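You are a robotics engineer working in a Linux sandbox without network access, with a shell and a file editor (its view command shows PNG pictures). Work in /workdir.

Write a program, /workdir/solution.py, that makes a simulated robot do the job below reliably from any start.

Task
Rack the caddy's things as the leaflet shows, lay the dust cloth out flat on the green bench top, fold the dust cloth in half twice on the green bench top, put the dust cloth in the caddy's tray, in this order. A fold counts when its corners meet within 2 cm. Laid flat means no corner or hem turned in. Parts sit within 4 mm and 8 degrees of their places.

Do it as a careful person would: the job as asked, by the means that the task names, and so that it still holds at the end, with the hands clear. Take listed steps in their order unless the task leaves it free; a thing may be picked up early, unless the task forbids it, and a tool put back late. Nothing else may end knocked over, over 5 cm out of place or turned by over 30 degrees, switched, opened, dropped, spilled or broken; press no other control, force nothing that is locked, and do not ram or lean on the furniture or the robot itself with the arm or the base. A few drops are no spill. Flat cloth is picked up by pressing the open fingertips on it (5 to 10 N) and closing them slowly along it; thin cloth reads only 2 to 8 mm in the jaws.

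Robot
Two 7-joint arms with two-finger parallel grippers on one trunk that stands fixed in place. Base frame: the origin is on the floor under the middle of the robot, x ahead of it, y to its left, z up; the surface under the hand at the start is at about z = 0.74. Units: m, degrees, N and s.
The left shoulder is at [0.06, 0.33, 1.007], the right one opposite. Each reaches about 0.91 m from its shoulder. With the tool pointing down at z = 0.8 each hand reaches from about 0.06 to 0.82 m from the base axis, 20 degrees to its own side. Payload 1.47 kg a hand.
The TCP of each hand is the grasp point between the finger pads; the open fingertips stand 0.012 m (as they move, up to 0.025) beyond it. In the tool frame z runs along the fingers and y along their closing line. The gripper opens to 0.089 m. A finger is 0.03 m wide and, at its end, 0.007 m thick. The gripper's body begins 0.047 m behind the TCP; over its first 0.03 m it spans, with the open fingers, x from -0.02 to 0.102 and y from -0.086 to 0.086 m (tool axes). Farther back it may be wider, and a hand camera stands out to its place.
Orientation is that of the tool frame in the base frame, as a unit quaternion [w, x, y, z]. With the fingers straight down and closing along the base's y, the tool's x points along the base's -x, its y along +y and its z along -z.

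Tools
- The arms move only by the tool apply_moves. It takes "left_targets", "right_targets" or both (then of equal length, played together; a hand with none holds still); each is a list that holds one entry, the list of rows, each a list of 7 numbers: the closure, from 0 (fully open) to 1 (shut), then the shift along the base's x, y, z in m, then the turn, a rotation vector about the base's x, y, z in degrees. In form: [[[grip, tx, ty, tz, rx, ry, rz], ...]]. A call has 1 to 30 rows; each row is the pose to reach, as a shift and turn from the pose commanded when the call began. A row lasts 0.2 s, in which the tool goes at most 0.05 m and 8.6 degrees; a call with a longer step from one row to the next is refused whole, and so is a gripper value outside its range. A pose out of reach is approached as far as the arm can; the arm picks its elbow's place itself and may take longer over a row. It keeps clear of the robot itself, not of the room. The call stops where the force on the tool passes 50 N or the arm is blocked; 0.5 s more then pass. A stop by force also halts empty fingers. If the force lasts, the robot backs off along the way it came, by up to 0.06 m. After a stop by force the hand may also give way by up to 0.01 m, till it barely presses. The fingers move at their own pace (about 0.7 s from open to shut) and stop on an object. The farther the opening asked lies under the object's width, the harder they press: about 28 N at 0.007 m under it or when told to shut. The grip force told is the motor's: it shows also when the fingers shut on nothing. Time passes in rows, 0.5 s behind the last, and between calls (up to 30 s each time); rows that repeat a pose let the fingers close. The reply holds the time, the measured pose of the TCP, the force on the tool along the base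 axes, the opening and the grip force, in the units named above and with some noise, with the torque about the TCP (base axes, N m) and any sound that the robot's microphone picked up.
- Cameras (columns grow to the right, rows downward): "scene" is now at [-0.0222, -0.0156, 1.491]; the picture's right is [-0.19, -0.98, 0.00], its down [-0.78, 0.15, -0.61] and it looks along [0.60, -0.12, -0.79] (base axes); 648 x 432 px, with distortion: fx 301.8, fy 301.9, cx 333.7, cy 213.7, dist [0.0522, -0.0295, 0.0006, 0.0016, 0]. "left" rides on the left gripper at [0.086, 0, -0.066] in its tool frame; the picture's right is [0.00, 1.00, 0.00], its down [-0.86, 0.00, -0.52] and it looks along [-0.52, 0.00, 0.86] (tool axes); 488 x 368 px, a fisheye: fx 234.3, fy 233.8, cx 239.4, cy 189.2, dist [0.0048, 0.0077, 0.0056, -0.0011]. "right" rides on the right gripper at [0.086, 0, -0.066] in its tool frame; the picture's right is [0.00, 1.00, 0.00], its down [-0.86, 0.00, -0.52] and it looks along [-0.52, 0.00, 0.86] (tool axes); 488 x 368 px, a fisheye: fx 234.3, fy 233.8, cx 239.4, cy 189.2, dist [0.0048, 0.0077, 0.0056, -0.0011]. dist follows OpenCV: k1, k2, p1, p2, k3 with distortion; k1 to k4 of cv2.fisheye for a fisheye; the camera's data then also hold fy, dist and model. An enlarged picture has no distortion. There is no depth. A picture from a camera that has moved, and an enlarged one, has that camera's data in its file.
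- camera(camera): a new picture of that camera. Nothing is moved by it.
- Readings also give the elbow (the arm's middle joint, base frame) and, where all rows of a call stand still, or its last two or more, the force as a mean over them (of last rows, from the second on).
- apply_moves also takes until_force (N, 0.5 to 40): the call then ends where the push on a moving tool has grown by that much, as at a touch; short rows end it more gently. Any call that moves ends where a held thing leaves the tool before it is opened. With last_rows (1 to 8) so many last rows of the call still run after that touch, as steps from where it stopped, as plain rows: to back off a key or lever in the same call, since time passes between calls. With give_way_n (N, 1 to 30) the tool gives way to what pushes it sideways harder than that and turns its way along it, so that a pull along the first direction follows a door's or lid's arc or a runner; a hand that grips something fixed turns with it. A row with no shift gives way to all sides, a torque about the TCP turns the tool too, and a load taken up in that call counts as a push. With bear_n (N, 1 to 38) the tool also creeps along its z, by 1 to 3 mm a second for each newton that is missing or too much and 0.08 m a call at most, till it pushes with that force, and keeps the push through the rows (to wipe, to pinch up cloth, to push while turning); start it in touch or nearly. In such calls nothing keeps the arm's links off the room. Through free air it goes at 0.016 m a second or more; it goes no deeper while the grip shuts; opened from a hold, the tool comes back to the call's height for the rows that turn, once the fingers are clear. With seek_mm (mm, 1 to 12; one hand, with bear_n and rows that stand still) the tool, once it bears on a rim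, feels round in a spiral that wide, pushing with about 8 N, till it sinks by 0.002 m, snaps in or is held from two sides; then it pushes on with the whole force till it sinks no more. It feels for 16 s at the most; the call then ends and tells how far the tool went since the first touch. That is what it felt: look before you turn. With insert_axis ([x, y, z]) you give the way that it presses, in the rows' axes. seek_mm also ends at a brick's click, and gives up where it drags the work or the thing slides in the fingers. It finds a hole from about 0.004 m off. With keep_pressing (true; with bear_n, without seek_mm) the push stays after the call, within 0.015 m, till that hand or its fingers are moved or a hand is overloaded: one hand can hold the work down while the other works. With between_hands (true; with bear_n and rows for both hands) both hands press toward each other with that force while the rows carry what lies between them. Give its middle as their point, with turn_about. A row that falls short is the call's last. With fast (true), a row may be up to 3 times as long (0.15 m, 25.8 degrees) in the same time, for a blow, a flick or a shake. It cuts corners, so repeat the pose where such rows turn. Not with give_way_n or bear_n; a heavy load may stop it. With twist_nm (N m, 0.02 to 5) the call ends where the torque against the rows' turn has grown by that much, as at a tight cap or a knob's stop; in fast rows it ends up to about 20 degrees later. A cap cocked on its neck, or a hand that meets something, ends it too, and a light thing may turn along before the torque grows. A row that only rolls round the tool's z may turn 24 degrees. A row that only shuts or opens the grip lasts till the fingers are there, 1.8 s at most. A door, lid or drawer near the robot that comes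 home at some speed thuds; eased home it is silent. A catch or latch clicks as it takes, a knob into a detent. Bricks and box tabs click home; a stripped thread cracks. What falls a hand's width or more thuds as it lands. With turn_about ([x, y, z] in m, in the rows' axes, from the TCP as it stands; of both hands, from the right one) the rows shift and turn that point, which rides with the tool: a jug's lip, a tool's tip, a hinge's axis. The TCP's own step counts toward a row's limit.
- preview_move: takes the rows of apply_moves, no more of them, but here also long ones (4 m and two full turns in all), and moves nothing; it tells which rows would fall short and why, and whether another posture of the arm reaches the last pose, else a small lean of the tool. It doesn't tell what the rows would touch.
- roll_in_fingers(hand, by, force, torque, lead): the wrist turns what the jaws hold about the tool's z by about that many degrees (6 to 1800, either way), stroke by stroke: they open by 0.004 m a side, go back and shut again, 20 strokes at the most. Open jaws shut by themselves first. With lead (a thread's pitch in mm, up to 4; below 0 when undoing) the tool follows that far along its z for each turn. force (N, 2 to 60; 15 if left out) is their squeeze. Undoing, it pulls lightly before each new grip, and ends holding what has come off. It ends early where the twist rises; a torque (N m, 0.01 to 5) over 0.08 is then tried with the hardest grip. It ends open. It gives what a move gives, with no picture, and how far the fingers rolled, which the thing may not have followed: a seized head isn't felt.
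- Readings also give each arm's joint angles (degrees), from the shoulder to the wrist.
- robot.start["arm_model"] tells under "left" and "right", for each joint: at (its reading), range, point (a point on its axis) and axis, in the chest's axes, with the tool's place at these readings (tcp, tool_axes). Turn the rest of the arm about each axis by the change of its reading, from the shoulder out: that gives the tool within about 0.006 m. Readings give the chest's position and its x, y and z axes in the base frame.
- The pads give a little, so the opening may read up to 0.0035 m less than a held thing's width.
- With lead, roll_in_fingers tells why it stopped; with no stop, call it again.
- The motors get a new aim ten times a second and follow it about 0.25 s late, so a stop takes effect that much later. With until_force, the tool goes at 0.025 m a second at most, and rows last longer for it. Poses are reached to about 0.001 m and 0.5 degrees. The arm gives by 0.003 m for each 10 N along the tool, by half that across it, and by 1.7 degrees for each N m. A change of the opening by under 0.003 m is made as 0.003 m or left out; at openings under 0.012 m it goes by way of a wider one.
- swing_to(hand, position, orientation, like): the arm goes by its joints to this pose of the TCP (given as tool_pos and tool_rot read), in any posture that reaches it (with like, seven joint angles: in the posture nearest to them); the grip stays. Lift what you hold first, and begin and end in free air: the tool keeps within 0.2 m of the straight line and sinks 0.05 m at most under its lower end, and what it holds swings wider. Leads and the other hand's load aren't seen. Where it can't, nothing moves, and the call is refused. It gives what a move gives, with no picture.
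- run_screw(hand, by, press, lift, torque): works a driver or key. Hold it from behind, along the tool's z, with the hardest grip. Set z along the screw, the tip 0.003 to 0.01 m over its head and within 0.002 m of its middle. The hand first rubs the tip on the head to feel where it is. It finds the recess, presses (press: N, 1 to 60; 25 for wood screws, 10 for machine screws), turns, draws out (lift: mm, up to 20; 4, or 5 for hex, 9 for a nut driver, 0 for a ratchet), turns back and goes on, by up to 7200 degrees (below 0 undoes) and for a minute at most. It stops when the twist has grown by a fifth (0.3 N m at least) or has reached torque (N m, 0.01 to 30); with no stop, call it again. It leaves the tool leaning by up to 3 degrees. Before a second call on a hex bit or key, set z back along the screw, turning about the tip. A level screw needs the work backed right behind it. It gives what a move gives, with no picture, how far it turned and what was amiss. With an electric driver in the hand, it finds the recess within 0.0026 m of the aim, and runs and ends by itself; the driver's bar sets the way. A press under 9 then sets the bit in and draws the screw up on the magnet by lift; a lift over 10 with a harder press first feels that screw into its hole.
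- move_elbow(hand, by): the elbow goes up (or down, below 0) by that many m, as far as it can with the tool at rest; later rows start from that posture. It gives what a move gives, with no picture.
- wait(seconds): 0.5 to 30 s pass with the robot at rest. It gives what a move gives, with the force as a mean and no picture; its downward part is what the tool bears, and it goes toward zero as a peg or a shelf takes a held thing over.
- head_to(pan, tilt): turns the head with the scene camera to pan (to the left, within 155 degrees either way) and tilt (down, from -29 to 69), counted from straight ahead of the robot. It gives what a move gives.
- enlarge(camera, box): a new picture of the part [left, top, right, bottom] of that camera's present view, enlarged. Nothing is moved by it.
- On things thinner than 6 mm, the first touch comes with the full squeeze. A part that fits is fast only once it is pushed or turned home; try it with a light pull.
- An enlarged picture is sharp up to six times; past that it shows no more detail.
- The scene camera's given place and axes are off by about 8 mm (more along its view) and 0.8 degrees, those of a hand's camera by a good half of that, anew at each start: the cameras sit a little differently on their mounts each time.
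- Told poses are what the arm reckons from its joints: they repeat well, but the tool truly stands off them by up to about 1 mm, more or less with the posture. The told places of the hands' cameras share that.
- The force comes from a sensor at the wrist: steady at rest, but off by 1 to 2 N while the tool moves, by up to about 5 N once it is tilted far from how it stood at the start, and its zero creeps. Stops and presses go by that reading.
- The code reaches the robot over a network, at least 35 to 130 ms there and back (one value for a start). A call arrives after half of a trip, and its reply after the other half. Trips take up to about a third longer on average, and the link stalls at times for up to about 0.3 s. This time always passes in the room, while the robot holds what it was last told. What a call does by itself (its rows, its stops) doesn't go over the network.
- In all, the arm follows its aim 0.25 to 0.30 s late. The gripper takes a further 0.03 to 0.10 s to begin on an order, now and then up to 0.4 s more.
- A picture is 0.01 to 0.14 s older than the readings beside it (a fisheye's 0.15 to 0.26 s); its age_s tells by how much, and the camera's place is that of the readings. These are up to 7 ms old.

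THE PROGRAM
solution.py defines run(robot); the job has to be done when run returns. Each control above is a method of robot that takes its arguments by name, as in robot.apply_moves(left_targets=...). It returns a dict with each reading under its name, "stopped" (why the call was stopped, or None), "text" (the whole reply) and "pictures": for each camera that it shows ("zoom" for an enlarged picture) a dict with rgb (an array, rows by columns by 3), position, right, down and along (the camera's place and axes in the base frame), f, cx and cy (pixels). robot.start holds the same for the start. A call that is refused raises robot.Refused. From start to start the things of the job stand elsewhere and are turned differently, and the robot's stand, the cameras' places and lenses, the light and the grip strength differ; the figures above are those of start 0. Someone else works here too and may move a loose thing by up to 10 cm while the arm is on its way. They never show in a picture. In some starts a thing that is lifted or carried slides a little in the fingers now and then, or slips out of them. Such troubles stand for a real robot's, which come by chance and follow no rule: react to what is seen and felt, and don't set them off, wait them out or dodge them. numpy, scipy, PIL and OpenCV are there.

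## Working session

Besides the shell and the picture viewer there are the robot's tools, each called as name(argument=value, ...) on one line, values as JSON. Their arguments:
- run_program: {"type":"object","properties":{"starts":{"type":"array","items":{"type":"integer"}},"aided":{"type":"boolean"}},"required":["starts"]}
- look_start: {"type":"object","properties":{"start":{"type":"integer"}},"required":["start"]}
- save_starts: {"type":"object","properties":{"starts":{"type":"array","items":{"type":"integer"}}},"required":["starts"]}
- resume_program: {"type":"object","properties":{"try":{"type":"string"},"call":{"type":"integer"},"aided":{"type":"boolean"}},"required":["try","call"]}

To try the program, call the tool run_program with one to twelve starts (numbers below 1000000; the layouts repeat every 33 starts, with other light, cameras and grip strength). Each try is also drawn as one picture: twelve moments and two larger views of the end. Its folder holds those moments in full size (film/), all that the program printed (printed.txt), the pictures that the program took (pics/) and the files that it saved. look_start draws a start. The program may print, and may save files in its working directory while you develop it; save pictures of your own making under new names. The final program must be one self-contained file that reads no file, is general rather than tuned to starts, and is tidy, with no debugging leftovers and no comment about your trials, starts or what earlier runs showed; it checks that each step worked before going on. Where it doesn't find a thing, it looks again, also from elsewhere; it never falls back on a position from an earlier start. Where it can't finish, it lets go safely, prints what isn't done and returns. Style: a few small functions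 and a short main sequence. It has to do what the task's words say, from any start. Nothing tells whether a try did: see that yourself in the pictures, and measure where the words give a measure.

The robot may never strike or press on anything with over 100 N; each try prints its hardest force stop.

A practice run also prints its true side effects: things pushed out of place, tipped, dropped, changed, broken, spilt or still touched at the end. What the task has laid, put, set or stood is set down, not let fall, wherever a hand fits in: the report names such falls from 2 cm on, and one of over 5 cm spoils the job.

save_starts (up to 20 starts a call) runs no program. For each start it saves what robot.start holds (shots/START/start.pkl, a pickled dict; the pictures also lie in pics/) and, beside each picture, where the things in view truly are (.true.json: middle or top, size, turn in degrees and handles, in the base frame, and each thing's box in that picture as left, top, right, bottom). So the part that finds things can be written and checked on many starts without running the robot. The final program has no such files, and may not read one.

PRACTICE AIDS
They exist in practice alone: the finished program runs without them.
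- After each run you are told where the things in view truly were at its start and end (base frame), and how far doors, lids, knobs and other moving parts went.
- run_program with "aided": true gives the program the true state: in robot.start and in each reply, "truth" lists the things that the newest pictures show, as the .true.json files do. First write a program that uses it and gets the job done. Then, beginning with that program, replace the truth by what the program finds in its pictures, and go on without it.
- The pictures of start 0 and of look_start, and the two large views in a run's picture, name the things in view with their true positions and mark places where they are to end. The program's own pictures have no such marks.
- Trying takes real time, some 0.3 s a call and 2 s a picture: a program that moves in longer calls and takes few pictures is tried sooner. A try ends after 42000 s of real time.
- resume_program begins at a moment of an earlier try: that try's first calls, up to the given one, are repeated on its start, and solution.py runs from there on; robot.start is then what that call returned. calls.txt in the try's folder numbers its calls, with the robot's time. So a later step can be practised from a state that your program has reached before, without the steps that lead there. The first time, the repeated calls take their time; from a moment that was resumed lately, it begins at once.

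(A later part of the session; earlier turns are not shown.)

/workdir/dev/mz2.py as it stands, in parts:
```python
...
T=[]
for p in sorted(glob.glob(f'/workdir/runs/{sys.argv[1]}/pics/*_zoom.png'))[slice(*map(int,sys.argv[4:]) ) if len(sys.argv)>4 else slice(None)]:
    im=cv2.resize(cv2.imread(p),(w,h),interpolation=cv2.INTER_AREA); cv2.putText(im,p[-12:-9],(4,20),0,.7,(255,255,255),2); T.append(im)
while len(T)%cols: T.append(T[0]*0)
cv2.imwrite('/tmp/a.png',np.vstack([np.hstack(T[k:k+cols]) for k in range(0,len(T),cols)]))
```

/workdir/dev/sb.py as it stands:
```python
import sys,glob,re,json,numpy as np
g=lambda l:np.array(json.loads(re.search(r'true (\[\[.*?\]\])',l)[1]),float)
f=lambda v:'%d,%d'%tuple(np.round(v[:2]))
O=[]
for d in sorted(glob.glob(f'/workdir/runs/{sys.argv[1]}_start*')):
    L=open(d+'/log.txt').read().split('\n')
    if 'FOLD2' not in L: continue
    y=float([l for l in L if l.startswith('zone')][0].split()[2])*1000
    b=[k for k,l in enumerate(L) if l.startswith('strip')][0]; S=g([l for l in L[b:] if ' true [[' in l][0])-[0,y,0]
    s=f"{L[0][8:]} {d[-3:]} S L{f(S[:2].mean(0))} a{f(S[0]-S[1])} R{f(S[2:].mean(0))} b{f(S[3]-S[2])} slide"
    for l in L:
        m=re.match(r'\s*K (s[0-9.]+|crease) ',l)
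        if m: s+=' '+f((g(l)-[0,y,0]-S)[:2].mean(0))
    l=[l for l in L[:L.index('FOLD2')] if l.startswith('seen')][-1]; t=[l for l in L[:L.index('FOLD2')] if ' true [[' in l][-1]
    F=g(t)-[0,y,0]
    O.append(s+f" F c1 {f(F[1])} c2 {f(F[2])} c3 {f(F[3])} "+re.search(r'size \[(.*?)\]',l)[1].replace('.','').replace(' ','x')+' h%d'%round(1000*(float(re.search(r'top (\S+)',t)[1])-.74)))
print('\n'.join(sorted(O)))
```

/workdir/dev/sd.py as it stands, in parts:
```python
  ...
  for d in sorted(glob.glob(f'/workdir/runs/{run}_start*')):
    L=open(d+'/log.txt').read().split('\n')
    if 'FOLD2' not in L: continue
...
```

```bash
cd /workdir; dev/py sd.py 057; dev/py sb.py 057; cat > dev/lz.py <<'E'
"""lz.py RUN: the last zoom of each start, sorted by variant"""
import sys,cv2,numpy as np,glob
T=[]
D=sorted(glob.glob(f'/workdir/runs/{sys.argv[1]}_start*'),key=lambda d:open(d+'/log.txt').readline()+d)
for d in D:
    p=sorted(glob.glob(d+'/pics/*_zoom.png'))[-int(sys.argv[3]) if len(sys.argv)>3 else -1]
    im=cv2.resize(cv2.imread(p),(600,400),interpolation=cv2.INTER_AREA)[:,80:520].copy(); cv2.putText(im,d[-4:]+' '+open(d+'/log.txt').readline()[8:-1],(4,20),0,.7,(255,255,255),2); T.append(im)
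cols=int(sys.argv[2])
while len(T)%cols: T.append(T[0]*0)
cv2.imwrite('/tmp/a.png',np.vstack([np.hstack(T[k:k+cols]) for k in range(0,len(T),cols)]))
E
dev/py lz.py 057 3
```

```text
1089 s06 lean51 hold -27,-17 -28,-21 |slide   1, -4 |held  10, -8 z39  17,  0 z34 |rel c1  -1,  0 c2 -18,  6 c3 -15,  4 |F  -8,  2   2,  8   1,  7
1091 s11 lean44 hold -28,-19 -27,-19 |slide   3,  2 |held   9,-10 z41  14, -3 z39 |rel c1  -3, -1 c2 -20, 11 c3 -19,  6 |F -11,  0  -5,  2   2,  4
1093 s16 lean51 hold -28,-14 -29,-20 |slide   3,  0 |held   7,-19 z41  13, -8 z39 |rel c1   0,  0 c2 -20,  8 c3 -16,  6 |F -16,-11  -6, -2  -1,  2
1096 s06 lean51 hold -28,-17 -26,-16 |slide   2,  1 |held   8, -8 z40  14, -2 z36 |rel c1  -3,  0 c2 -18,  5 c3 -14,  7 |F  -9, -4   1,  4   2,  7
1099 s11 lean51 hold -31,-18 -30,-18 |slide  -3, -4 |held   8,-10 z41  16, -3 z36 |rel c1  -3, -1 c2 -19, 10 c3 -16,  6 |F  -5,  5   6,  8   1,  7
1101 s16 lean46 hold -27,-12 -25,-21 |slide   4, -3 |held   6,-21 z41  15, -8 z36 |rel c1  -2,  0 c2 -19,  5 c3 -16,  4 |F -15,-13  -3, -1   0,  2
1103 s06 lean29 hold -26,-17 -26,-18 |slide   1, -4 |held  14,-11 z39  20, -3 z35 |rel c1  -1,  0 c2 -21,  7 c3 -19, 11 |F  -7,  0   1, 12   1,  6
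1105 s11 lean51 hold -28,-16 -29,-20 |slide   4, -1 |held   8,-12 z42  16, -3 z38 |rel c1  -2,  0 c2 -19,  8 c3 -18,  5 |F -13, -3  -4,  3   1,  5
1108 s16 lean51 hold -28,-20 -25,-21 |slide   3,  1 |held   9, -8 z39  15, -1 z36 |rel c1  -6, -1 c2 -19,  9 c3 -18,  5 |F  -7,  1   0,  4   0,  3
057 9
   hold [-27.9 -16.6 -27.2 -19.3] sd [1.5 2.6 1.8 1.7]
   slide [ 2.  -1.3] sd [2.2 2.4]
   held [  8.8 -11.9  40.3  15.6  -3.4  36.6] sd [2.3 4.8 1.1 2.1 2.8 1.7]
   release [ -2.3  -0.3 -19.2   7.7 -16.8   6. ] sd [1.7 0.5 1.  2.1 1.8 2.1]
   F [-10.1  -2.6  -0.9   4.2   0.8   4.8] sd [3.9 6.  3.9 4.5 1.  2.1]
s06 089 S L14,186 a1,6 R-24,-149 b-1,-4 slide 1,-4 F c1 14,179 c2 6,181 c3 16,187 169x167 h23
s06 096 S L15,188 a2,7 R-25,-148 b2,1 slide 2,1 F c1 13,185 c2 4,181 c3 14,189 170x159 h31
s06 103 S L12,186 a1,7 R-27,-148 b0,-1 slide 1,-4 F c1 11,179 c2 4,179 c3 12,191 171x163 h29
s11 091 S L16,189 a3,4 R-28,-147 b1,0 slide 2,2 F c1 14,188 c2 3,188 c3 9,190 172x166 h25
s11 099 S L16,189 a2,6 R-28,-147 b1,0 slide -3,-4 F c1 9,181 c2 4,186 c3 15,189 172x164 h25
s11 105 S L18,188 a3,5 R-26,-146 b-1,-4 slide 4,-2 F c1 18,185 c2 5,182 c3 14,188 170x166 h25
s16 093 S L18,188 a1,1 R-28,-146 b-1,-6 slide 2,0 F c1 21,188 c2 5,177 c3 15,186 174x160 h28
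s16 101 S L13,188 a2,-1 R-27,-148 b2,-9 slide 3,-2 F c1 14,185 c2 -1,172 c3 11,184 170x166 h27
s16 108 S L9,184 a0,3 R-28,-153 b3,-1 slide 4,0 F c1 6,183 c2 -1,184 c3 6,187 169x166 h23
```

View /tmp/a.png

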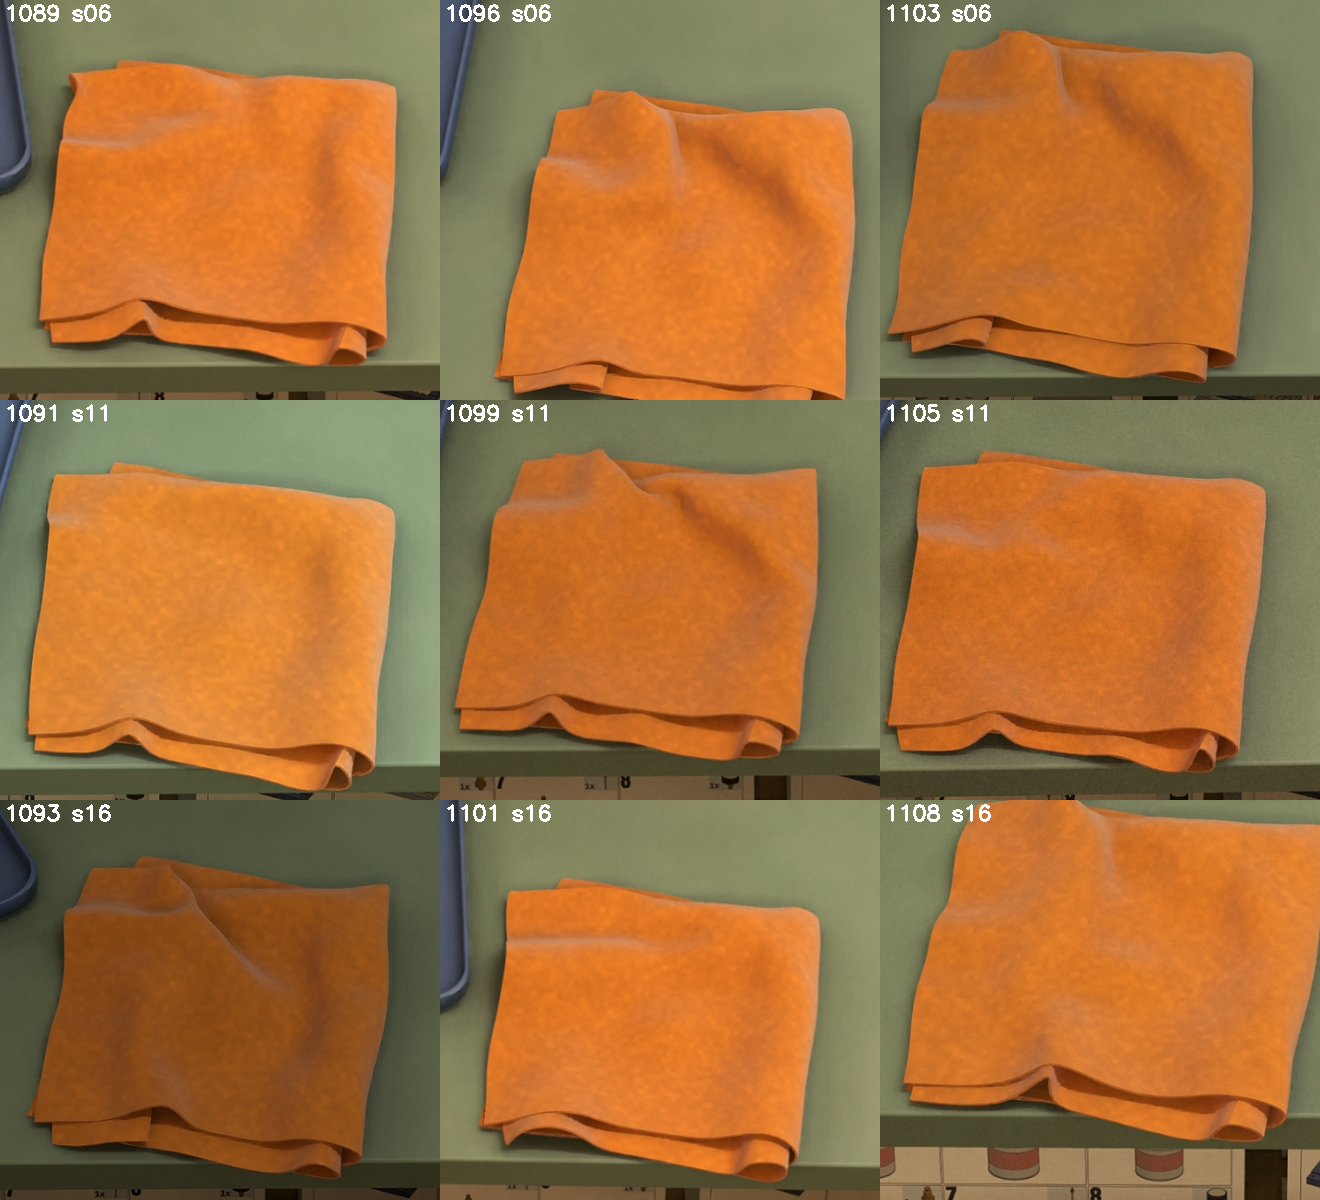

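```bash
cd /workdir; sed -n '1,/^_gh/p' dev/m_048.py | grep -v "^ *rig\.\|^def look" | head -50; sed -n '1,14p' dev/m_049.py; dev/py sb.py 048 | cut -c1-150; dev/py sb.py 049 | cut -c1-150
```

```text
STARTS=[561+k for k in (1,3,5,8,10,12,15,18,21,24,27,30)]
K=STARTS.index(START) if START in STARTS else int(os.environ.get('K',0))
VARIANT=['a','b','c','d'][K%4]
SH=(0.02,0.1,0.25,0.5,0.6,0.75,0.9,0.97,1,1); TU=(0.08,0.3,0.45,0.5,0.7,0.9,1,1,1,1)
N0=(25,65,110,130,125,103,60,30,16,16); N1=(25,65,110,130,126,108,72,48,34,16)
F1=(22,52,80,95,88,68,38,24,16,16); F2=(20,47,70,82,74,54,28,19,16,16)
ZN,ZF={'a':(N0,F1),'b':(N0,F2),'c':(N1,F1),'d':(N1,F2)}[VARIANT]
def fold_again(rig, zone, strip):
    way = strip[2]
    see_strip(rig, zone)
    grip_hem(rig, "left", hem_hold("left", zone, placed((0, FLAP - CLOTH / 2), strip)[1]))
    near, far = rig.pose("left"), rig.pose("right").but(lean_x=0, lean_y=0)

    def mirrored(pose, spring):
        return (*placed(turned(pose.xy - strip[:2], -way) * (1, -1) + spring, strip), BENCH_Z)

    near_goal = Pose(*mirrored(near, (0.004, 0.001)), 270 + 2 * way, *min(near.lean_x, 38) * unit(2 * way), 0)
    far_goal = Pose(*mirrored(far, (-0.001, -0.005)), far.yaw - 180, width=0)

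    def pair(share, turn, zn, zf):
        left, right = (between(a, b, share).but(z=BENCH_Z + z / 1000, yaw=between(a, b, turn).yaw)
                       for a, b, z in ((near, near_goal, zn), (far, far_goal, zf)))
        slack = 0.012 * np.sin(np.pi * turn) + (zn - zf) ** 2 / 248e3
        return {"left": left, "right": in_reach("right", right.moved(-slack * unit(way)))}

    keys = [pair(*key) for key in zip(SH, TU, ZN, ZF)]
    for a, b, tag in ((0, 4, 's0.5'), (4, 7, 's0.9'), (7, 10, 's1')):
        follow(rig, keys[a:b], step=0.02, roll=True); look(rig, tag)
    check_cloth_held(rig, SIDE)
    free_crease(rig, "right"); look(rig, 'crease'); rig.view('left')
    free_hem(rig, "left", -unit(way))
_gh=grip_hem

STARTS=[594+k+33*j for j in (0,1) for k in (5,10,12,21,24,30)]
K=STARTS.index(START) if START in STARTS else int(os.environ.get('K',0))
VARIANT='fghi'[K%4]
SH=(0.02,0.1,0.25,0.5,0.6,0.75,0.9,0.97,1,1)
T0=(0.08,0.3,0.45,0.5,0.7,0.9,1,1,1,1); T1=(0.1,0.35,0.6,0.85,0.95,1,1,1,1,1); T2=(0.1,0.45,0.85,1,1,1,1,1,1,1)
N1=(25,65,110,130,126,108,72,48,34,16); N2=(25,62,102,125,122,105,70,46,32,16)
F3=(25,65,95,115,111,93,60,38,26,16); F4=(25,58,90,110,107,90,58,36,24,16)
TU,ZN,ZF={'f':(T1,N1,F3),'g':(T2,N2,F4),'h':(T0,N1,N1),'i':(T1,N1,N1)}[VARIANT]
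def look(rig,tag):
    rig.call('enlarge',camera='scene',box=[100,100,548,400]); _corners(rig,'K '+tag)
def fold_again(rig, zone, strip):
    way = strip[2]
    see_strip(rig, zone)
a 562 S L15,188 a2,10 R-27,-146 b0,1 slide 1,2 1,3 0,5 -4,5 F c1 11,188 c2 7,180 c3 13,186 167x156 h27
a 571 S L15,187 a2,8 R-29,-149 b0,4 slide 1,2 2,4 2,5 -1,5 F c1 13,188 c2 5,184 c3 10,189 169x160 h27
a 582 S L13,188 a2,7 R-30,-149 b2,4 slide 4,8 4,8 2,8 -2,8 F c1 11,192 c2 2,186 c3 9,189 172x148 h29
b 564 S L15,186 a2,7 R-25,-150 b-2,2 slide 2,4 3,6 2,6 -18,0 F c1 -2,183 c2 3,168 c3 6,174 165x152 h40
b 573 S L8,185 a1,10 R-27,-152 b4,3 slide 4,5 2,8 12,18 -8,12 F c1 0,192 c2 9,183 c3 15,175 165x149 h40
b 585 S L12,186 a1,10 R-28,-150 b-1,1 slide 4,8 4,8 2,8 -10,4 F c1 0,185 c2 3,179 c3 4,183 165x141 h34
c 566 S L8,185 a2,11 R-32,-151 b1,4 slide 3,6 4,6 4,6 3,6 F c1 11,188 c2 2,185 c3 5,189 174x154 h36
c 576 S L10,186 a2,7 R-27,-149 b2,0 slide 2,4 2,4 2,5 -18,-5 F c1 -8,178 c2 1,176 c3 6,185 170x161 h33
c 588 S L18,188 a3,11 R-21,-150 b2,5 slide 2,2 2,4 2,4 2,4 F c1 18,187 c2 11,188 c3 18,184 169x162 h29
d 569 S L13,188 a4,8 R-27,-148 b4,0 slide 2,5 2,6 12,14 -2,16 F c1 10,200 c2 6,166 c3 2,172 164x148 h31
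d 579 S L13,184 a2,7 R-25,-151 b6,-2 slide 2,5 2,5 10,12 -4,8 F c1 7,188 c2 5,184 c3 15,191 163x140 h47
d 591 S L8,186 a1,9 R-28,-151 b2,4 slide 3,6 8,12 11,13 7,12 F c1 15,194 c2 4,191 c3 11,193 168x162 h25
f 599 S L16,187 a3,10 R-26,-150 b1,5 slide 0,0 0,0 0,0 -2,0 F c1 13,182 c2 9,184 c3 19,188 167x156 h30
f 618 S L13,185 a2,10 R-27,-152 b2,6 slide 0,0 0,0 0,0 -1,0 F c1 11,181 c2 8,191 c3 16,189 168x165 h24
f 639 S L10,186 a3,7 R-26,-152 b2,2 slide 0,-1 0,0 -2,-2 -4,-4 F c1 4,178 c2 5,183 c3 16,190 166x159 h31
g 604 S L12,188 a2,9 R-29,-148 b-2,3 slide -10,-16 -10,-16 -12,-17 -13,-18 F c1 -3,164 c2 -6,187 c3 -3,189 169x166 h25
g 624 S L12,188 a3,10 R-28,-148 b3,4 slide -7,-12 -7,-12 -9,-8 -12,-8 F c1 -2,174 c2 0,183 c3 5,186 168x162 h25
g 648 S L12,189 a2,8 R-30,-148 b1,3 slide -14,-18 -14,-18 -18,-19 -20,-19 F c1 -8,166 c2 3,182 c3 9,186 164x166 h24
h 606 S L16,186 a2,7 R-26,-150 b1,3 slide 0,-2 0,-2 1,-2 -3,-4 F c1 12,178 c2 5,183 c3 14,185 169x165 h31
h 632 S L14,186 a3,10 R-27,-151 b6,3 slide 0,0 0,0 -2,-3 -3,-4 F c1 9,177 c2 4,185 c3 18,190 168x159 h30
h 651 S L14,186 a3,11 R-27,-150 b2,6 slide 0,0 0,0 -4,-7 -8,-7 F c1 4,173 c2 -4,185 c3 0,188 173x160 h30
i 615 S L10,186 a0,10 R-30,-150 b2,5 slide -1,-4 -1,-4 -3,-8 -4,-9 F c1 5,172 c2 2,186 c3 11,192 166x164 h29
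i 637 S L14,186 a3,11 R-28,-149 b0,2 slide 0,-4 0,-4 -2,-6 -6,-7 F c1 7,173 c2 6,183 c3 13,189 169x163 h29
i 657 S L13,188 a2,8 R-31,-148 b2,3 slide 1,0 1,0 1,0 -2,0 F c1 10,184 c2 2,182 c3 10,188 171x157 h25
```

```bash
cd /workdir; ls dev/src; wc -l dev/src/*; cat dev/src/f_cloth.py
```

```text
a_base.py
b_vision.py
c_caddy.py
d_rack.py
e_sight.py
f_cloth.py
g_job.py
  223 dev/src/a_base.py
  140 dev/src/b_vision.py
  187 dev/src/c_caddy.py
  212 dev/src/d_rack.py
   87 dev/src/e_sight.py
  390 dev/src/f_cloth.py
   67 dev/src/g_job.py
 1306 total


# -------------------------------------------------------- handling the cloth

HEM_GRIP = 0.024  # how much of a hem the fingers take when it juts over the bench's edge
INSET = 0.03  # from the folded cloth's corners to the hold on its hems
PINCH = 0.05  # how much cloth the fingers gather for the first fold
SKEW = 11  # of that pinch: it shifts the upper layer to the left, where the second fold takes it inside
FLAP = 0.021  # from a pinch's middle to the hem beside it
ELBOW_OUT = {"left": [35, 50, 30, 100, -85, 55, -147],  # postures in which a hand can lean far over at the edge
             "right": [-10, 40, 60, 140, -118, 66, 52]}
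VIEW_BOX = [60, 40, 420, 280]


class Zone(NamedTuple):
    """The free part of the bench: its near edge and its middle."""
    edge: float
    y: float


def finger_end(width):
    """How far the fingers stand beyond the TCP at this opening."""
    return np.interp(width, [0, 0.035, 0.05, 0.07, OPEN], [TIP, TIP, 0.0228, 0.0184, 0.012])


def with_width(pose, width, still):
    """The pose at another opening, with the finger on the side still staying where it is."""
    _, closing, fingers = pose.rotation.as_matrix().T
    shift = (closing * np.sign(closing[:2] @ still) * (pose.width - width) / 2
             + fingers * (finger_end(pose.width) - finger_end(width)))
    return pose.moved(shift[:2], shift[2]).but(width=width)


def poses(rig, hands=SIDE):
    return {hand: rig.pose(hand) for hand in hands}


def follow(rig, pairs, **options):
    rig.move({hand: [pair[hand] for pair in pairs] for hand in SIDE}, **options)


def check_cloth_held(rig, hands):
    if any(map(rig.empty, hands)):
        raise Failed("the cloth is not in the fingers")


def withdraw(rig):
    """Takes both hands up and apart."""
    rig.move({hand: in_reach(hand, pose.moved(0.03 * SIDE[hand] * LEFT).but(z=max(pose.z, 0.87)))
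              for hand, pose in poses(rig).items()})
    rig.swing("left", Pose(0.4, 0.45, 1.0, 0))
    rig.swing("right", Pose(0.45, -0.2, 1.02, 0))
    rig.move({hand: pose.but(width=OPEN) for hand, pose in poses(rig).items()})


def set_down(rig):
    """Lowers whatever the hands hold till it touches, and lets it go."""
    loaded = poses(rig, [hand for hand in SIDE if rig.presses(hand) and not rig.empty(hand)])
    if loaded:
        rig.move({hand: in_reach(hand, pose.but(z=min(pose.z, BENCH_Z + 0.012))) for hand, pose in loaded.items()},
                 until_force=3)
    for hand in SIDE:
        rig.let_go(hand, min(rig.gap(hand) + 0.015, OPEN), HOVER_Z)


def look_down(rig, xy, yaw=0.0, hand="right"):
    pose = Pose(*xy - 0.045 * unit(yaw), 1.045, yaw, *12 * unit(yaw))
    too_far = distance(pose.xy, SHOULDER[hand][:2]) - 0.82
    rig.move({hand: in_reach(hand, pose.moved(-max(too_far, 0) * unit(yaw)), unit(yaw))}, rest=1)
    return rig.view(hand, VIEW_BOX)


def find_heap(rig, edge):
    return Outline(rig.view("scene"), (edge + 0.26, 0.2), (0.25, 0.45), 0.76)


def see_cloth(rig, zone):
    withdraw(rig)
    middle = np.array([zone.edge + CLOTH / 2, zone.y])
    return Outline(look_down(rig, middle), middle, CLOTH / 2 + 0.04, BENCH_Z + 0.002)


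def see_corner(rig, strip, side, turn):
    """Looks at the strip's corner on this side from close by, with the left hand turned so; gives it and the view."""
    guess, yaw = np.r_[placed((0, side * CLOTH / 2), strip), strip[2]], strip[2] + turn
    lean = 20 * (side < 0)  # away from the right hand
    up, back = 0.14 * unit(lean)
    spot = placed((-back, 0), guess) - CAMERA_OFFSET * unit(yaw)
    rig.move({"left": Pose(*spot, BENCH_Z + up, yaw, *lean * unit(strip[2]))}, rest=1)
    view = rig.view("left")
    return Outline(view, guess[:2], 0.045, BENCH_Z + 0.002, strip[2], darkest=0.55).square_corner(guess), view


def see_strip(rig, strip):
    """Measures the frame of the middle of the hems. The camera's error cancels between looks turned both ways."""
    rig.move({"left": in_reach("left", rig.pose("left").moved(0.03 * LEFT, 0.06))})
    (left, _), (right, _), (again, view) = (see_corner(rig, strip, *way) for way in ((1, -90), (-1, -90), (1, 90)))
    if Outline(view, placed((0.09, 0.12), strip), (0.13, 0.09), BENCH_Z + 0.004, strip[2]).size[0] > CLOTH / 2 + 0.02:
        raise Failed("the hems of the first fold do not meet")
    return np.r_[(right + again) / 2, heading(left - right) - 90]


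def see_packet(rig, zone):
    """Looks at the cloth after its second fold."""
    middle = np.array([zone.edge + 0.05, zone.y + CLOTH / 4])
    packet = Outline(look_down(rig, middle), middle, 0.2, BENCH_Z + 0.005)
    if packet.size.max() > CLOTH / 2 + 0.02:
        raise Failed("the hems of the second fold do not meet")
    return packet


def pressing(hand, xy, z, yaw, width, lean=0):
    """A pose with both fingertips on the plane z, turned from yaw no more than reaching it takes."""
    for turn in range(0, 40, 4):
        way = unit(wrap(yaw + SIDE[hand] * turn, bearing(hand, xy), 180))
        pose = in_reach(hand, Pose(*xy, z, yaw + SIDE[hand] * turn, *lean * way, width), way, headroom=0.06)
        tilt = np.hypot(pose.lean_x, pose.lean_y)
        if tilt < 47 and reaches(hand, pose.moved(up=0.06)):
            return pose.moved(up=0.015 * np.sin(np.radians(tilt)))
    raise Failed("the cloth is out of reach")


def touch_down(rig, holds, gap):
    rig.move({hand: [in_reach(hand, hold.but(z=0.88)), hold.moved(up=0.04), hold.moved(up=gap)]
              for hand, hold in holds.items()})
    for hand, hold in holds.items():
        if not rig.move({hand: hold.moved(up=-0.012)}, step=0.005, until_force=3):
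            raise Failed("the fingers felt nothing under them")


def pinch(rig, holds, gap):
    """Pinches the cloth up with these hands, wider and harder with one that missed it."""
    for force in (8, 9, 10):
        touch_down(rig, holds, gap)
        rig.move(poses(rig, holds), rest=3, bear_n=force)
        rig.move({hand: [pose.but(width=pose.width / 2), pose.but(width=0)]
                  for hand, pose in poses(rig, holds).items()}, rest=4, bear_n=force)
        rig.move({hand: pose.moved(up=0.03) for hand, pose in poses(rig, holds).items()}, step=0.015)
        holds = {hand: hold.but(width=hold.width + 0.008) for hand, hold in holds.items() if rig.empty(hand)}
        if not holds:
            return
    raise Failed("the cloth could not be pinched up")


def push_back_leaflet(rig, zone):
    """Nudges the leaflet's stand back where it leaves the cloth no room."""
    for _ in range(3):
        foot = nearest_obstacle(look_down(rig, np.array([zone.edge + CLOTH / 2, zone.y])), zone)
        if foot[0] > zone.edge + CLOTH + 0.017:
            return
        start = in_reach("right", Pose(*foot - 0.035 * AWAY, BENCH_Z + 0.008, 90, 30, 0, 0), AWAY, 0.06)
        end = in_reach("right", start.but(x=zone.edge + CLOTH + 0.01), AWAY)
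        rig.move({"right": [start.moved(-0.04 * AWAY, 0.1), start]})
        rig.move({"right": end}, until_force=15)
        rig.move({"right": start.moved(-0.04 * AWAY, 0.1)})


def pinch_corners(rig, xy):
    """Pinches up the two near corners of the cloth that lies about xy."""
    heap = Outline(look_down(rig, xy, bearing("right", xy)), xy, 0.25, 0.75)
    holds = {}
    for hand, inset, lean in (("left", 0.01, 0), ("right", 0.02, 30)):
        spot = heap.corner(NEAR, SIDE[hand]) + turned((0.029, -SIDE[hand] * inset), heap.yaw)
        holds[hand] = pressing(hand, spot, 0.7465, heap.yaw + 92, 0.045, lean)
    for hand in ("right", "left"):
        rig.swing(hand, in_reach(hand, holds[hand].but(z=0.9)))
    pinch(rig, holds, gap=0.03)


def hang_and_lay(rig, zone):
    """Hangs the cloth taut from its held corners and lays it toward the robot.

    The hands open beyond the bench's edge, where the pinched hem can spring out.
    """
    start = poses(rig)
    span = start["left"].xy - start["right"].xy
    middle, half, askew = start["right"].xy + span / 2, distance(span, 0) / 2 - 0.004, wrap(heading(span) - 90)

    def pair(xy, z, half, askew=0.0):
        arm = half * unit(90 + askew)
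        return {hand: in_reach(hand, Pose(*xy + SIDE[hand] * arm, z, 90 * round(pose.yaw / 90) + askew, width=0))
                for hand, pose in start.items()}

    free = np.array([0.52, zone.y + 0.01])  # the right hand holds farther from its side than the left one
    rig.move({hand: in_reach(hand, pose.but(z=0.93)) for hand, pose in start.items()}, step=0.035)
    follow(rig, [pair(0.7 * middle + 0.3 * free, 1.09, half, 0.6 * askew), pair(free, 1.1, half)], step=0.04)
    check_cloth_held(rig, SIDE)
    follow(rig, [pair(free, 1.1, CLOTH / 2)], step=0.005, until_force=2)
    half = distance(rig.pose("left").xy, rig.pose("right").xy) / 2 - 0.003
    way = [pair(np.array([zone.edge + x, free[1]]), z, half)
           for x, z in ((0.3, 1.06), (0.25, 1.005), (0.02, 0.775), (-0.03, 0.75))]
    follow(rig, way[:1], step=0.035, rest=1)
    follow(rig, way[1:], step=0.025)
    check_cloth_held(rig, SIDE)
    rig.move({hand: pose.but(width=0.05) for hand, pose in poses(rig).items()}, rest=1)
    rig.move({hand: pose.moved(-0.01 * AWAY, 0.06) for hand, pose in poses(rig).items()}, step=0.02)


def draw(rig, ends, shifts):
    """Presses a fingertip of each of these hands on the cloth and draws it along by its shift, to its end."""
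    touch_down(rig, {hand: end.moved(-shifts[hand]) for hand, end in ends.items()}, 0.015)
    rig.move(poses(rig, ends), rest=2, bear_n=5)
    rig.move({hand: pose.moved(shifts[hand]) for hand, pose in poses(rig, ends).items()}, step=0.008, bear_n=5)


def draw_in(rig, zone):
    """Draws the laid cloth by its far corners till it is all on the bench; gives its outline."""
    places, ends = {}, {}
    for hand, side in SIDE.items():
        places[hand] = np.array([zone.edge + CLOTH + 0.006, zone.y + side * (CLOTH / 2 - 0.002)])
        end = Pose(*places[hand] - (0.024, side * 0.028), BENCH_Z + 0.004, -90 * side, 10, 0, 0)
        ends[hand] = in_reach(hand, end, AWAY, 0.06)
    for drawn in range(3):
        outline = see_cloth(rig, zone)
        shifts = {hand: places[hand] - outline.corner(FAR, side) for hand, side in SIDE.items()}
        if drawn == 2 or distance(list(shifts.values()), 0).max() < 0.012:
            return outline
        draw(rig, ends, shifts)


def spread_cloth(rig, zone):
    """Lays the cloth out flat; gives its outline."""
    for _ in range(3):
        with suppress(Failed):
            pinch_corners(rig, find_heap(rig, zone.edge).centre)
            hang_and_lay(rig, zone)
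            outline = draw_in(rig, zone)
            if outline.dent() < 0.016:
                return outline
        set_down(rig)
        withdraw(rig)
        rig.park("left")
    raise Failed("the cloth would not lie flat")


def pinch_middle(rig, outline):
    """Pinches the spread cloth up at both ends of its middle line."""
    middles = {hand: (outline.corner(NEAR, side) + outline.corner(FAR, side)) / 2 - 0.003 * AWAY
               for hand, side in SIDE.items()}
    way = heading(middles["left"] - middles["right"])
    holds = {hand: pressing(hand, middles[hand] - side * FLAP * unit(way), BENCH_Z + 0.002,
                            way + SKEW + 90 * side + 90, PINCH) for hand, side in SIDE.items()}
    pinch(rig, holds, gap=0.012)


def fold_once(rig, zone):
    """Lifts the cloth by its middle line and lays it away from the robot, the right corners jutting over the edge.

    The right hand keeps hold of the crease. Gives the frame of the middle of the hems.
    """
    start, hang, askew = poses(rig), (CLOTH - PINCH) / 2, -7
    half = distance(start["left"].xy, start["right"].xy) / 2

    def pair(x, z, yaw):
        middle = (zone.edge + x - 0.007, zone.y, yaw)
        return {hand: in_reach(hand, Pose(*placed((0, side * half), middle), BENCH_Z + z, yaw - 90 * side, width=0))
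                for hand, side in SIDE.items()}

    rig.move({hand: in_reach(hand, pose.but(z=BENCH_Z + hang + 0.025)) for hand, pose in start.items()}, step=0.02)
    rig.move(pair(-0.025, hang + 0.02, 0), step=0.025, rest=1)
    follow(rig, [pair(-0.022, hang - 0.03, 0), pair(0.03, hang - 0.045, 0),
                 pair(hang - 0.045, 0.04, askew), pair(hang, 0.012, askew)], step=0.02)
    check_cloth_held(rig, SIDE)
    free_crease(rig, "left")
    return np.r_[placed((-hang - 0.003, 0), (zone.edge + hang - 0.007, zone.y, askew)), askew]


def free_crease(rig, hand):
    """Lets a pinched crease go and strokes it down."""
    rig.move({hand: rig.pose(hand).but(width=0.024)}, rest=1)
    pose = rig.pose(hand)
    stroke = ((0, 0.008), (0.03, 0.012), (0.03, 0.06))
    rig.move({hand: [in_reach(hand, pose.moved(x * AWAY, z)) for x, z in stroke]}, step=0.012)


def hem_hold(hand, zone, y):
    """A hold on hems at the bench's edge, as flat as the robot's table and its other arm let the wrist be."""
    other_arm = SHOULDER[hand][:2] * (1, -1)
    room = zone.edge - max(0.135, other_arm[0] + 0.034 + np.sqrt(max(0.125 ** 2 - (y - other_arm[1]) ** 2, 0)))
    lean = np.degrees(np.arcsin(np.clip(room / 0.27, 0.47, 0.77)))
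    return Pose(zone.edge - 0.004, y, BENCH_Z + np.interp(lean, (28, 50), (0.008, 0.002)), 90, lean, 0, 0)


def grip_hem(rig, hand, hold):
    """Comes up under the hems that jut over the edge and shuts on their faces."""
    wide = with_width(hold, 0.085, -AWAY)
    rig.swing(hand, wide.moved((-0.02, 0.06 * SIDE[hand]), 0.1), ELBOW_OUT[hand])
    under = ((-0.03, 0.07), (-0.03, -0.02), (-0.018, -0.042), (-0.002, -0.042))
    up = ((-0.002, -0.032), (-0.008, -0.022), (-0.009, -0.013), (-0.003, -0.007), (0, -0.002), (0, 0))
    rig.move({hand: [wide.moved(x * AWAY, z) for x, z in under]}, step=0.02)
    rig.move({hand: [wide.moved(x * AWAY, z) for x, z in up]}, step=0.005)
    rig.move({hand: [with_width(hold, width, -AWAY) for width in np.linspace(0.075, 0, 7)]}, rest=2)
    check_cloth_held(rig, [hand])


def free_hem(rig, hand, back):
    """Opens the upper finger and draws the lower one out from under the hems."""
    opened = with_width(rig.pose(hand), 0.03, back)
    rig.move({hand: opened}, rest=1)
    rig.move({hand: [opened.moved(x * back, z) for x, z in ((0.015, 0), (0.03, 0.02), (0.035, 0.06))]}, step=0.01)


def fold_again(rig, zone, strip):
    """Turns the right half of the strip over onto its left half, by its hems and its crease."""
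    strip = see_strip(rig, strip)
    way = strip[2]
    grip_hem(rig, "left", hem_hold("left", zone, placed((0, FLAP - CLOTH / 2), strip)[1]))
    near, far = rig.pose("left"), rig.pose("right").but(lean_x=0, lean_y=0)

    def mirrored(pose, spring):
        return (*placed(turned(pose.xy - strip[:2], -way) * (1, -1) + spring, strip), BENCH_Z)

    near_goal = Pose(*mirrored(near, (-0.002, 0.001)), 270 + 2 * way, *min(near.lean_x, 38) * unit(2 * way), 0)
    far_goal = Pose(*mirrored(far, (-0.005, -0.008)), far.yaw - 180, width=0)

    def pair(share, turn, *heights):
        left, right = (between(a, b, share).but(z=BENCH_Z + z, yaw=between(a, b, turn).yaw)
                       for a, b, z in zip((near, far), (near_goal, far_goal), heights))
        slack = 0.012 * np.sin(np.pi * turn)  # the held hems stand across the strip while the hands turn
        return {"left": left, "right": in_reach("right", right.moved(-slack * unit(way)))}

    rise = ((0.02, 0.1, 0.025, 0.025), (0.1, 0.35, 0.065, 0.065), (0.25, 0.6, 0.11, 0.095), (0.5, 0.85, 0.13, 0.115))
    fall = ((0.6, 0.95, 0.126, 0.111), (0.75, 1, 0.108, 0.093), (0.9, 1, 0.072, 0.06), (0.97, 1, 0.048, 0.038),
            (1, 1, 0.034, 0.026), (1, 1, 0.016, 0.016))
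    for keys in (rise, fall):
        follow(rig, [pair(*key) for key in keys], step=0.02, roll=True)
    check_cloth_held(rig, SIDE)
    free_crease(rig, "right")
    free_hem(rig, "left", -unit(way))


def draw_to_edge(rig, zone):
    """Draws the folded cloth along till its corners jut over the edge; gives a hold on them."""
    for _ in range(3):
        packet = see_packet(rig, zone)
        hold = hem_hold("right", zone, packet.corner(NEAR, 1)[1] - INSET)
        jut = zone.edge - packet.near_side(hold.y)
        if jut > HEM_GRIP - 0.003:
            return hold
        end = in_reach("right", Pose(zone.edge + 0.022, hold.y - 0.015, BENCH_Z + 0.008, 90, 10, 0, 0), AWAY, 0.06)
        draw(rig, {"right": end}, {"right": (jut - HEM_GRIP - (hold.z - BENCH_Z)) * AWAY})
        rig.move({"right": rig.pose("right").moved(up=0.04)}, step=0.015)
    raise Failed("the folded cloth would not slide to the edge")


def lift_packet(rig, hold):
    """Takes the folded cloth by its four corners."""
    grip_hem(rig, "right", hold)
    hold = rig.pose("right")
    way = ((0.01, 0, 0.04, 50), (0.06, -0.03, 0.13, 35), (0.1, -0.06, 0.23, 20), (0.06, -0.06, 0.35, 15))
    rig.move({"right": [in_reach("right", hold.moved((x, y), z).but(lean_x=min(lean, hold.lean_x)))
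                        for x, y, z, lean in way]}, step=0.02)
    check_cloth_held(rig, ["right"])


def over_tray(caddy, x, y, z, lean):
    """A pose of the hand that holds the packet over the tray, with the rack not behind it."""
    ahead = bearing("right", caddy[:2])
    yaw = min(wrap(caddy[2] + np.array([0, 90, 180]), ahead), key=lambda yaw: abs(yaw - ahead + 25))
    xy = placed((x, y + CLOTH / 4 - INSET), np.r_[caddy[:2], yaw])
    return in_reach("right", Pose(*xy, TRAY_Z + z, yaw + 90, *lean * unit(yaw), 0))


def carry_packet(rig, survey):
    """Hangs the packet over the tray, following the caddy if that has been moved."""
    for _ in range(3):
        rig.move({"right": over_tray(survey.frame, 0.05, -0.06, 0.345, 15)}, step=0.025, rest=1)
        frame = fit_caddy(rig.view("right"), survey.frame)
        if frame is None or distance(frame[:2], survey.frame[:2]) < 0.01:
            return
        survey.follow(frame)


def lay_packet(rig, caddy):
    """Lays the hanging packet in the middle of the tray.

    One finger pins the packet to the tray while the other lets its corners fall back.
    """
    rig.move({"right": over_tray(caddy, 0.083, -0.065, 0.22, 15)}, step=0.025, rest=1)
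    way = ((0.083, -0.065, 0.175, 15), (0.053, -0.052, 0.15, 17), (0.003, -0.025, 0.1, 20),
           (-0.027, 0.002, 0.05, 20), (-0.042, 0.004, 0.028, 16), (-0.05, -0.004, 0.016, 12))
    rig.move({"right": [over_tray(caddy, *key) for key in way]}, step=0.015)
    end = over_tray(caddy, -0.05, -0.004, 0.004, 12)
    rig.move({"right": end}, step=0.004, until_force=2)
    check_cloth_held(rig, ["right"])
    back = unit(end.yaw + 90)
    opening = [with_width(rig.pose("right"), width, -back) for width in np.linspace(0.012, 0.034, 5)]
    rig.move({"right": opening}, rest=2)
    away = ((0.004, 0.015), (0.012, 0.06), (0.012, 0.16))
    rig.move({"right": [in_reach("right", opening[-1].moved(x * back, z)) for x, z in away]}, step=0.01)
```

```bash
cd /workdir; cat dev/src/e_sight.py; cat dev/src/g_job.py
```

```text
# --------------------------------------------------------- seeing the cloth

CLOTH = 0.34  # its side
CLOTH_COLOUR = (170, 102, 32)
AWAY, LEFT = np.eye(2)
NEAR, FAR = -1, 1


class Outline:
    """The cloth's outline on the plane z: its area, its corners and the rectangle of its sides.

    Wood and floor in the shade are nearly as orange, so the window (centre, half, yaw) should leave them out,
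    unless the cloth is evenly lit and darkest, a share of the brightest red, tells them apart.
    """

    def __init__(self, view, centre, half, z, yaw=0.0, darkest=0.0):
        points = placed(grid(0, half, 0.001), np.r_[centre, yaw])
        rgb = cv2.GaussianBlur(view.plan(points, z), (0, 0), 1.0)
        mask = (likeness(rgb, CLOTH_COLOUR, 0.42) > 0.5) & (rgb[..., 0] >= darkest * np.percentile(rgb[..., 0], 90))
        mask = cv2.morphologyEx(mask.astype(np.uint8), cv2.MORPH_OPEN, np.ones((5, 5)))
        mask = cv2.morphologyEx(mask, cv2.MORPH_CLOSE, np.ones((15, 15)))
        contours, _ = cv2.findContours(mask, cv2.RETR_EXTERNAL, cv2.CHAIN_APPROX_NONE)
        contour = max(contours, key=cv2.contourArea, default=None)
        self.area = 0 if contour is None else cv2.contourArea(contour) * 1e-6
        if self.area < 0.1 * min(CLOTH ** 2, mask.size * 1e-6):
            raise Failed("the cloth was not found")
        self.rim = points[contour[:, 0, 1], contour[:, 0, 0]]
        middle, _, angle = cv2.minAreaRect(np.float32(1000 * self.rim))
        box = np.r_[np.array(middle) / 1000, wrap(angle, 0, 90)]
        local = turned(self.rim - box[:2], -box[2])
        central = abs(local) < 0.7 * local.max(axis=0)
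        sides = np.array([[np.median(local[central[:, 1 - k] & (sign * local[:, k] > 0), k]) for k in (0, 1)]
                          for sign in (-1, 1)])
        self.centre, self.yaw, self.size = placed(sides.mean(axis=0), box), box[2], sides[1] - sides[0]

    def point(self, away, left):
        return placed((away, left), np.r_[self.centre, self.yaw])

    def corner(self, end, side):
        return self.rim[np.argmax(self.rim @ turned((end, 1.3 * side), self.yaw))]

    def square_corner(self, guess):
        """Where the two hems cross that run along the axes of this frame from near its origin."""
        local = turned(self.rim - guess[:2], -guess[2])
        hems = [local[(abs(local[:, k]) < 0.018) & (abs(abs(local[:, 1 - k]) - 0.028) < 0.008), k] for k in (0, 1)]
        return placed([np.median(hem) if hem.size else 0 for hem in hems], guess)

    def near_side(self, y):
        return np.median([self.rim[abs(self.rim[:, 1] - y - step) < 0.002, 0].min() for step in (-0.01, 0, 0.01)])

    def dent(self):
        """How far the worst corner or hem falls short of the spread cloth's."""
        local = abs(turned(self.rim - self.centre, -self.yaw))
        corners = [distance(self.rim, self.point(end * CLOTH / 2, side * CLOTH / 2)).min()
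                   for end in (NEAR, FAR) for side in SIDE.values()]
        return max(CLOTH / 2 - local.max(axis=1).min(), *corners, *(CLOTH - self.size))


def upper_corner(view, corner, yaw):
    """Where the upper layer ends beside this left corner of the lower one, on which it casts a shadow."""
    frame = np.r_[corner, yaw]
    points = grid((0.02, -0.007), (0.01, 0.006), 0.0005)
    red = view.plan(placed(points, frame), BENCH_Z + 0.003)[..., 0].mean(axis=1)
    return placed((0, points[2 + np.argmax(red[:-4] - red[4:]), 0, 1]), frame)


def bench_edge(view, y):
    """Where the bench's green top begins."""
    points = grid((0.45, y), (0.27, 0.2), 0.001)
    rgb = view.plan(points, BENCH_Z)
    green = np.percentile(rgb @ [-1, 2, -1] / (rgb.sum(axis=2) + 1), 60, axis=0) > 0.09
    first = np.flatnonzero(np.convolve(green, np.ones(20), "valid") == 20)
    if not first.size:
        raise Failed("the bench was not found")
    return points[0, first[0], 0] + 0.006


def nearest_obstacle(view, zone):
    """The nearest point where the bare bench ends behind the zone."""
    points = grid((zone.edge + 0.35, zone.y), (0.1, CLOTH / 2 + 0.015), 0.002)
    covered = likeness(cv2.GaussianBlur(view.plan(points, BENCH_Z), (0, 0), 1.0), BENCH_COLOUR, 0.19) < 0.5
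    covered = cv2.erode(covered.astype(np.uint8), np.ones((13, 3), np.uint8), anchor=(0, 6))
    covered[:, -1] = 1
    row = covered.argmax(axis=1).argmin()
    return points[row, covered[row].argmax()]


# ------------------------------------------------------------------ the job

def clear_zone(rig, survey, edge):
    """Makes room for the spread cloth between its heap and the caddy; gives that zone and the new survey."""
    caddy_limit = placed(CADDY_CORNERS, survey.frame)[:, 1].max() + CLOTH / 2 + 0.05
    y = min(find_heap(rig, edge).rim[:, 1].min() - CLOTH / 2 - 0.045, np.clip(caddy_limit, -0.05, 0))
    survey = slide_caddy(rig, survey, survey.frame - (0, max(caddy_limit - y, 0), 0))
    zone = Zone(bench_edge(look_down(rig, np.array([edge + 0.15, y])), y), y)
    push_back_leaflet(rig, zone)
    return zone, survey


def fold_twice(rig, zone, outline):
    """Folds the spread cloth; gives the outline of the packet."""
    pinch_middle(rig, outline)
    fold_again(rig, zone, fold_once(rig, zone))
    withdraw(rig)
    return see_packet(rig, zone)


def stow_packet(rig, zone, survey):
    """Lays the folded cloth in the caddy's tray; gives the survey made before."""
    survey = survey_caddy(rig, survey.frame, survey.racked)
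    lift_packet(rig, draw_to_edge(rig, zone))
    carry_packet(rig, survey)
    lay_packet(rig, survey.frame)
    tray = survey.frame[:2]
    laid = Outline(look_down(rig, tray, bearing("right", tray)), tray, 0.105, TRAY_Z + 0.005, survey.frame[2])
    if laid.area < 0.15 * CLOTH ** 2:
        raise Failed("the cloth does not lie in the tray")
    return survey


def do_job(rig):
    """Does the steps one after another, pausing after each."""
    rig.park("left")
    rig.call("head_to", pan=0, tilt=50)
    survey = survey_caddy(rig, calibrate(rig, find_caddy(rig)))
    home, edge = survey.frame, bench_edge(rig.view("scene"), 0)
    survey = rack_things(rig, survey, edge)
    yield
    zone, survey = clear_zone(rig, survey, edge)
    outline = spread_cloth(rig, zone)
    yield
    fold_twice(rig, zone, outline)
    yield
    survey = stow_packet(rig, zone, survey)
    yield
    slide_caddy(rig, survey, home)
    yield


def run(robot):
    rig = Rig(robot)
    to_do = ["rack the things", "lay the cloth flat", "fold it twice", "put it in the tray", "slide the caddy back"]
    try:
        for _ in do_job(rig):
            to_do.pop(0)
    except Exception as failure:
        print(f"Stopped, because {failure}. Not done: {', '.join(to_do)}.")
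        with suppress(Failed):
            set_down(rig)
    for hand in SIDE:
        with suppress(Failed):
            rig.park(hand)
```

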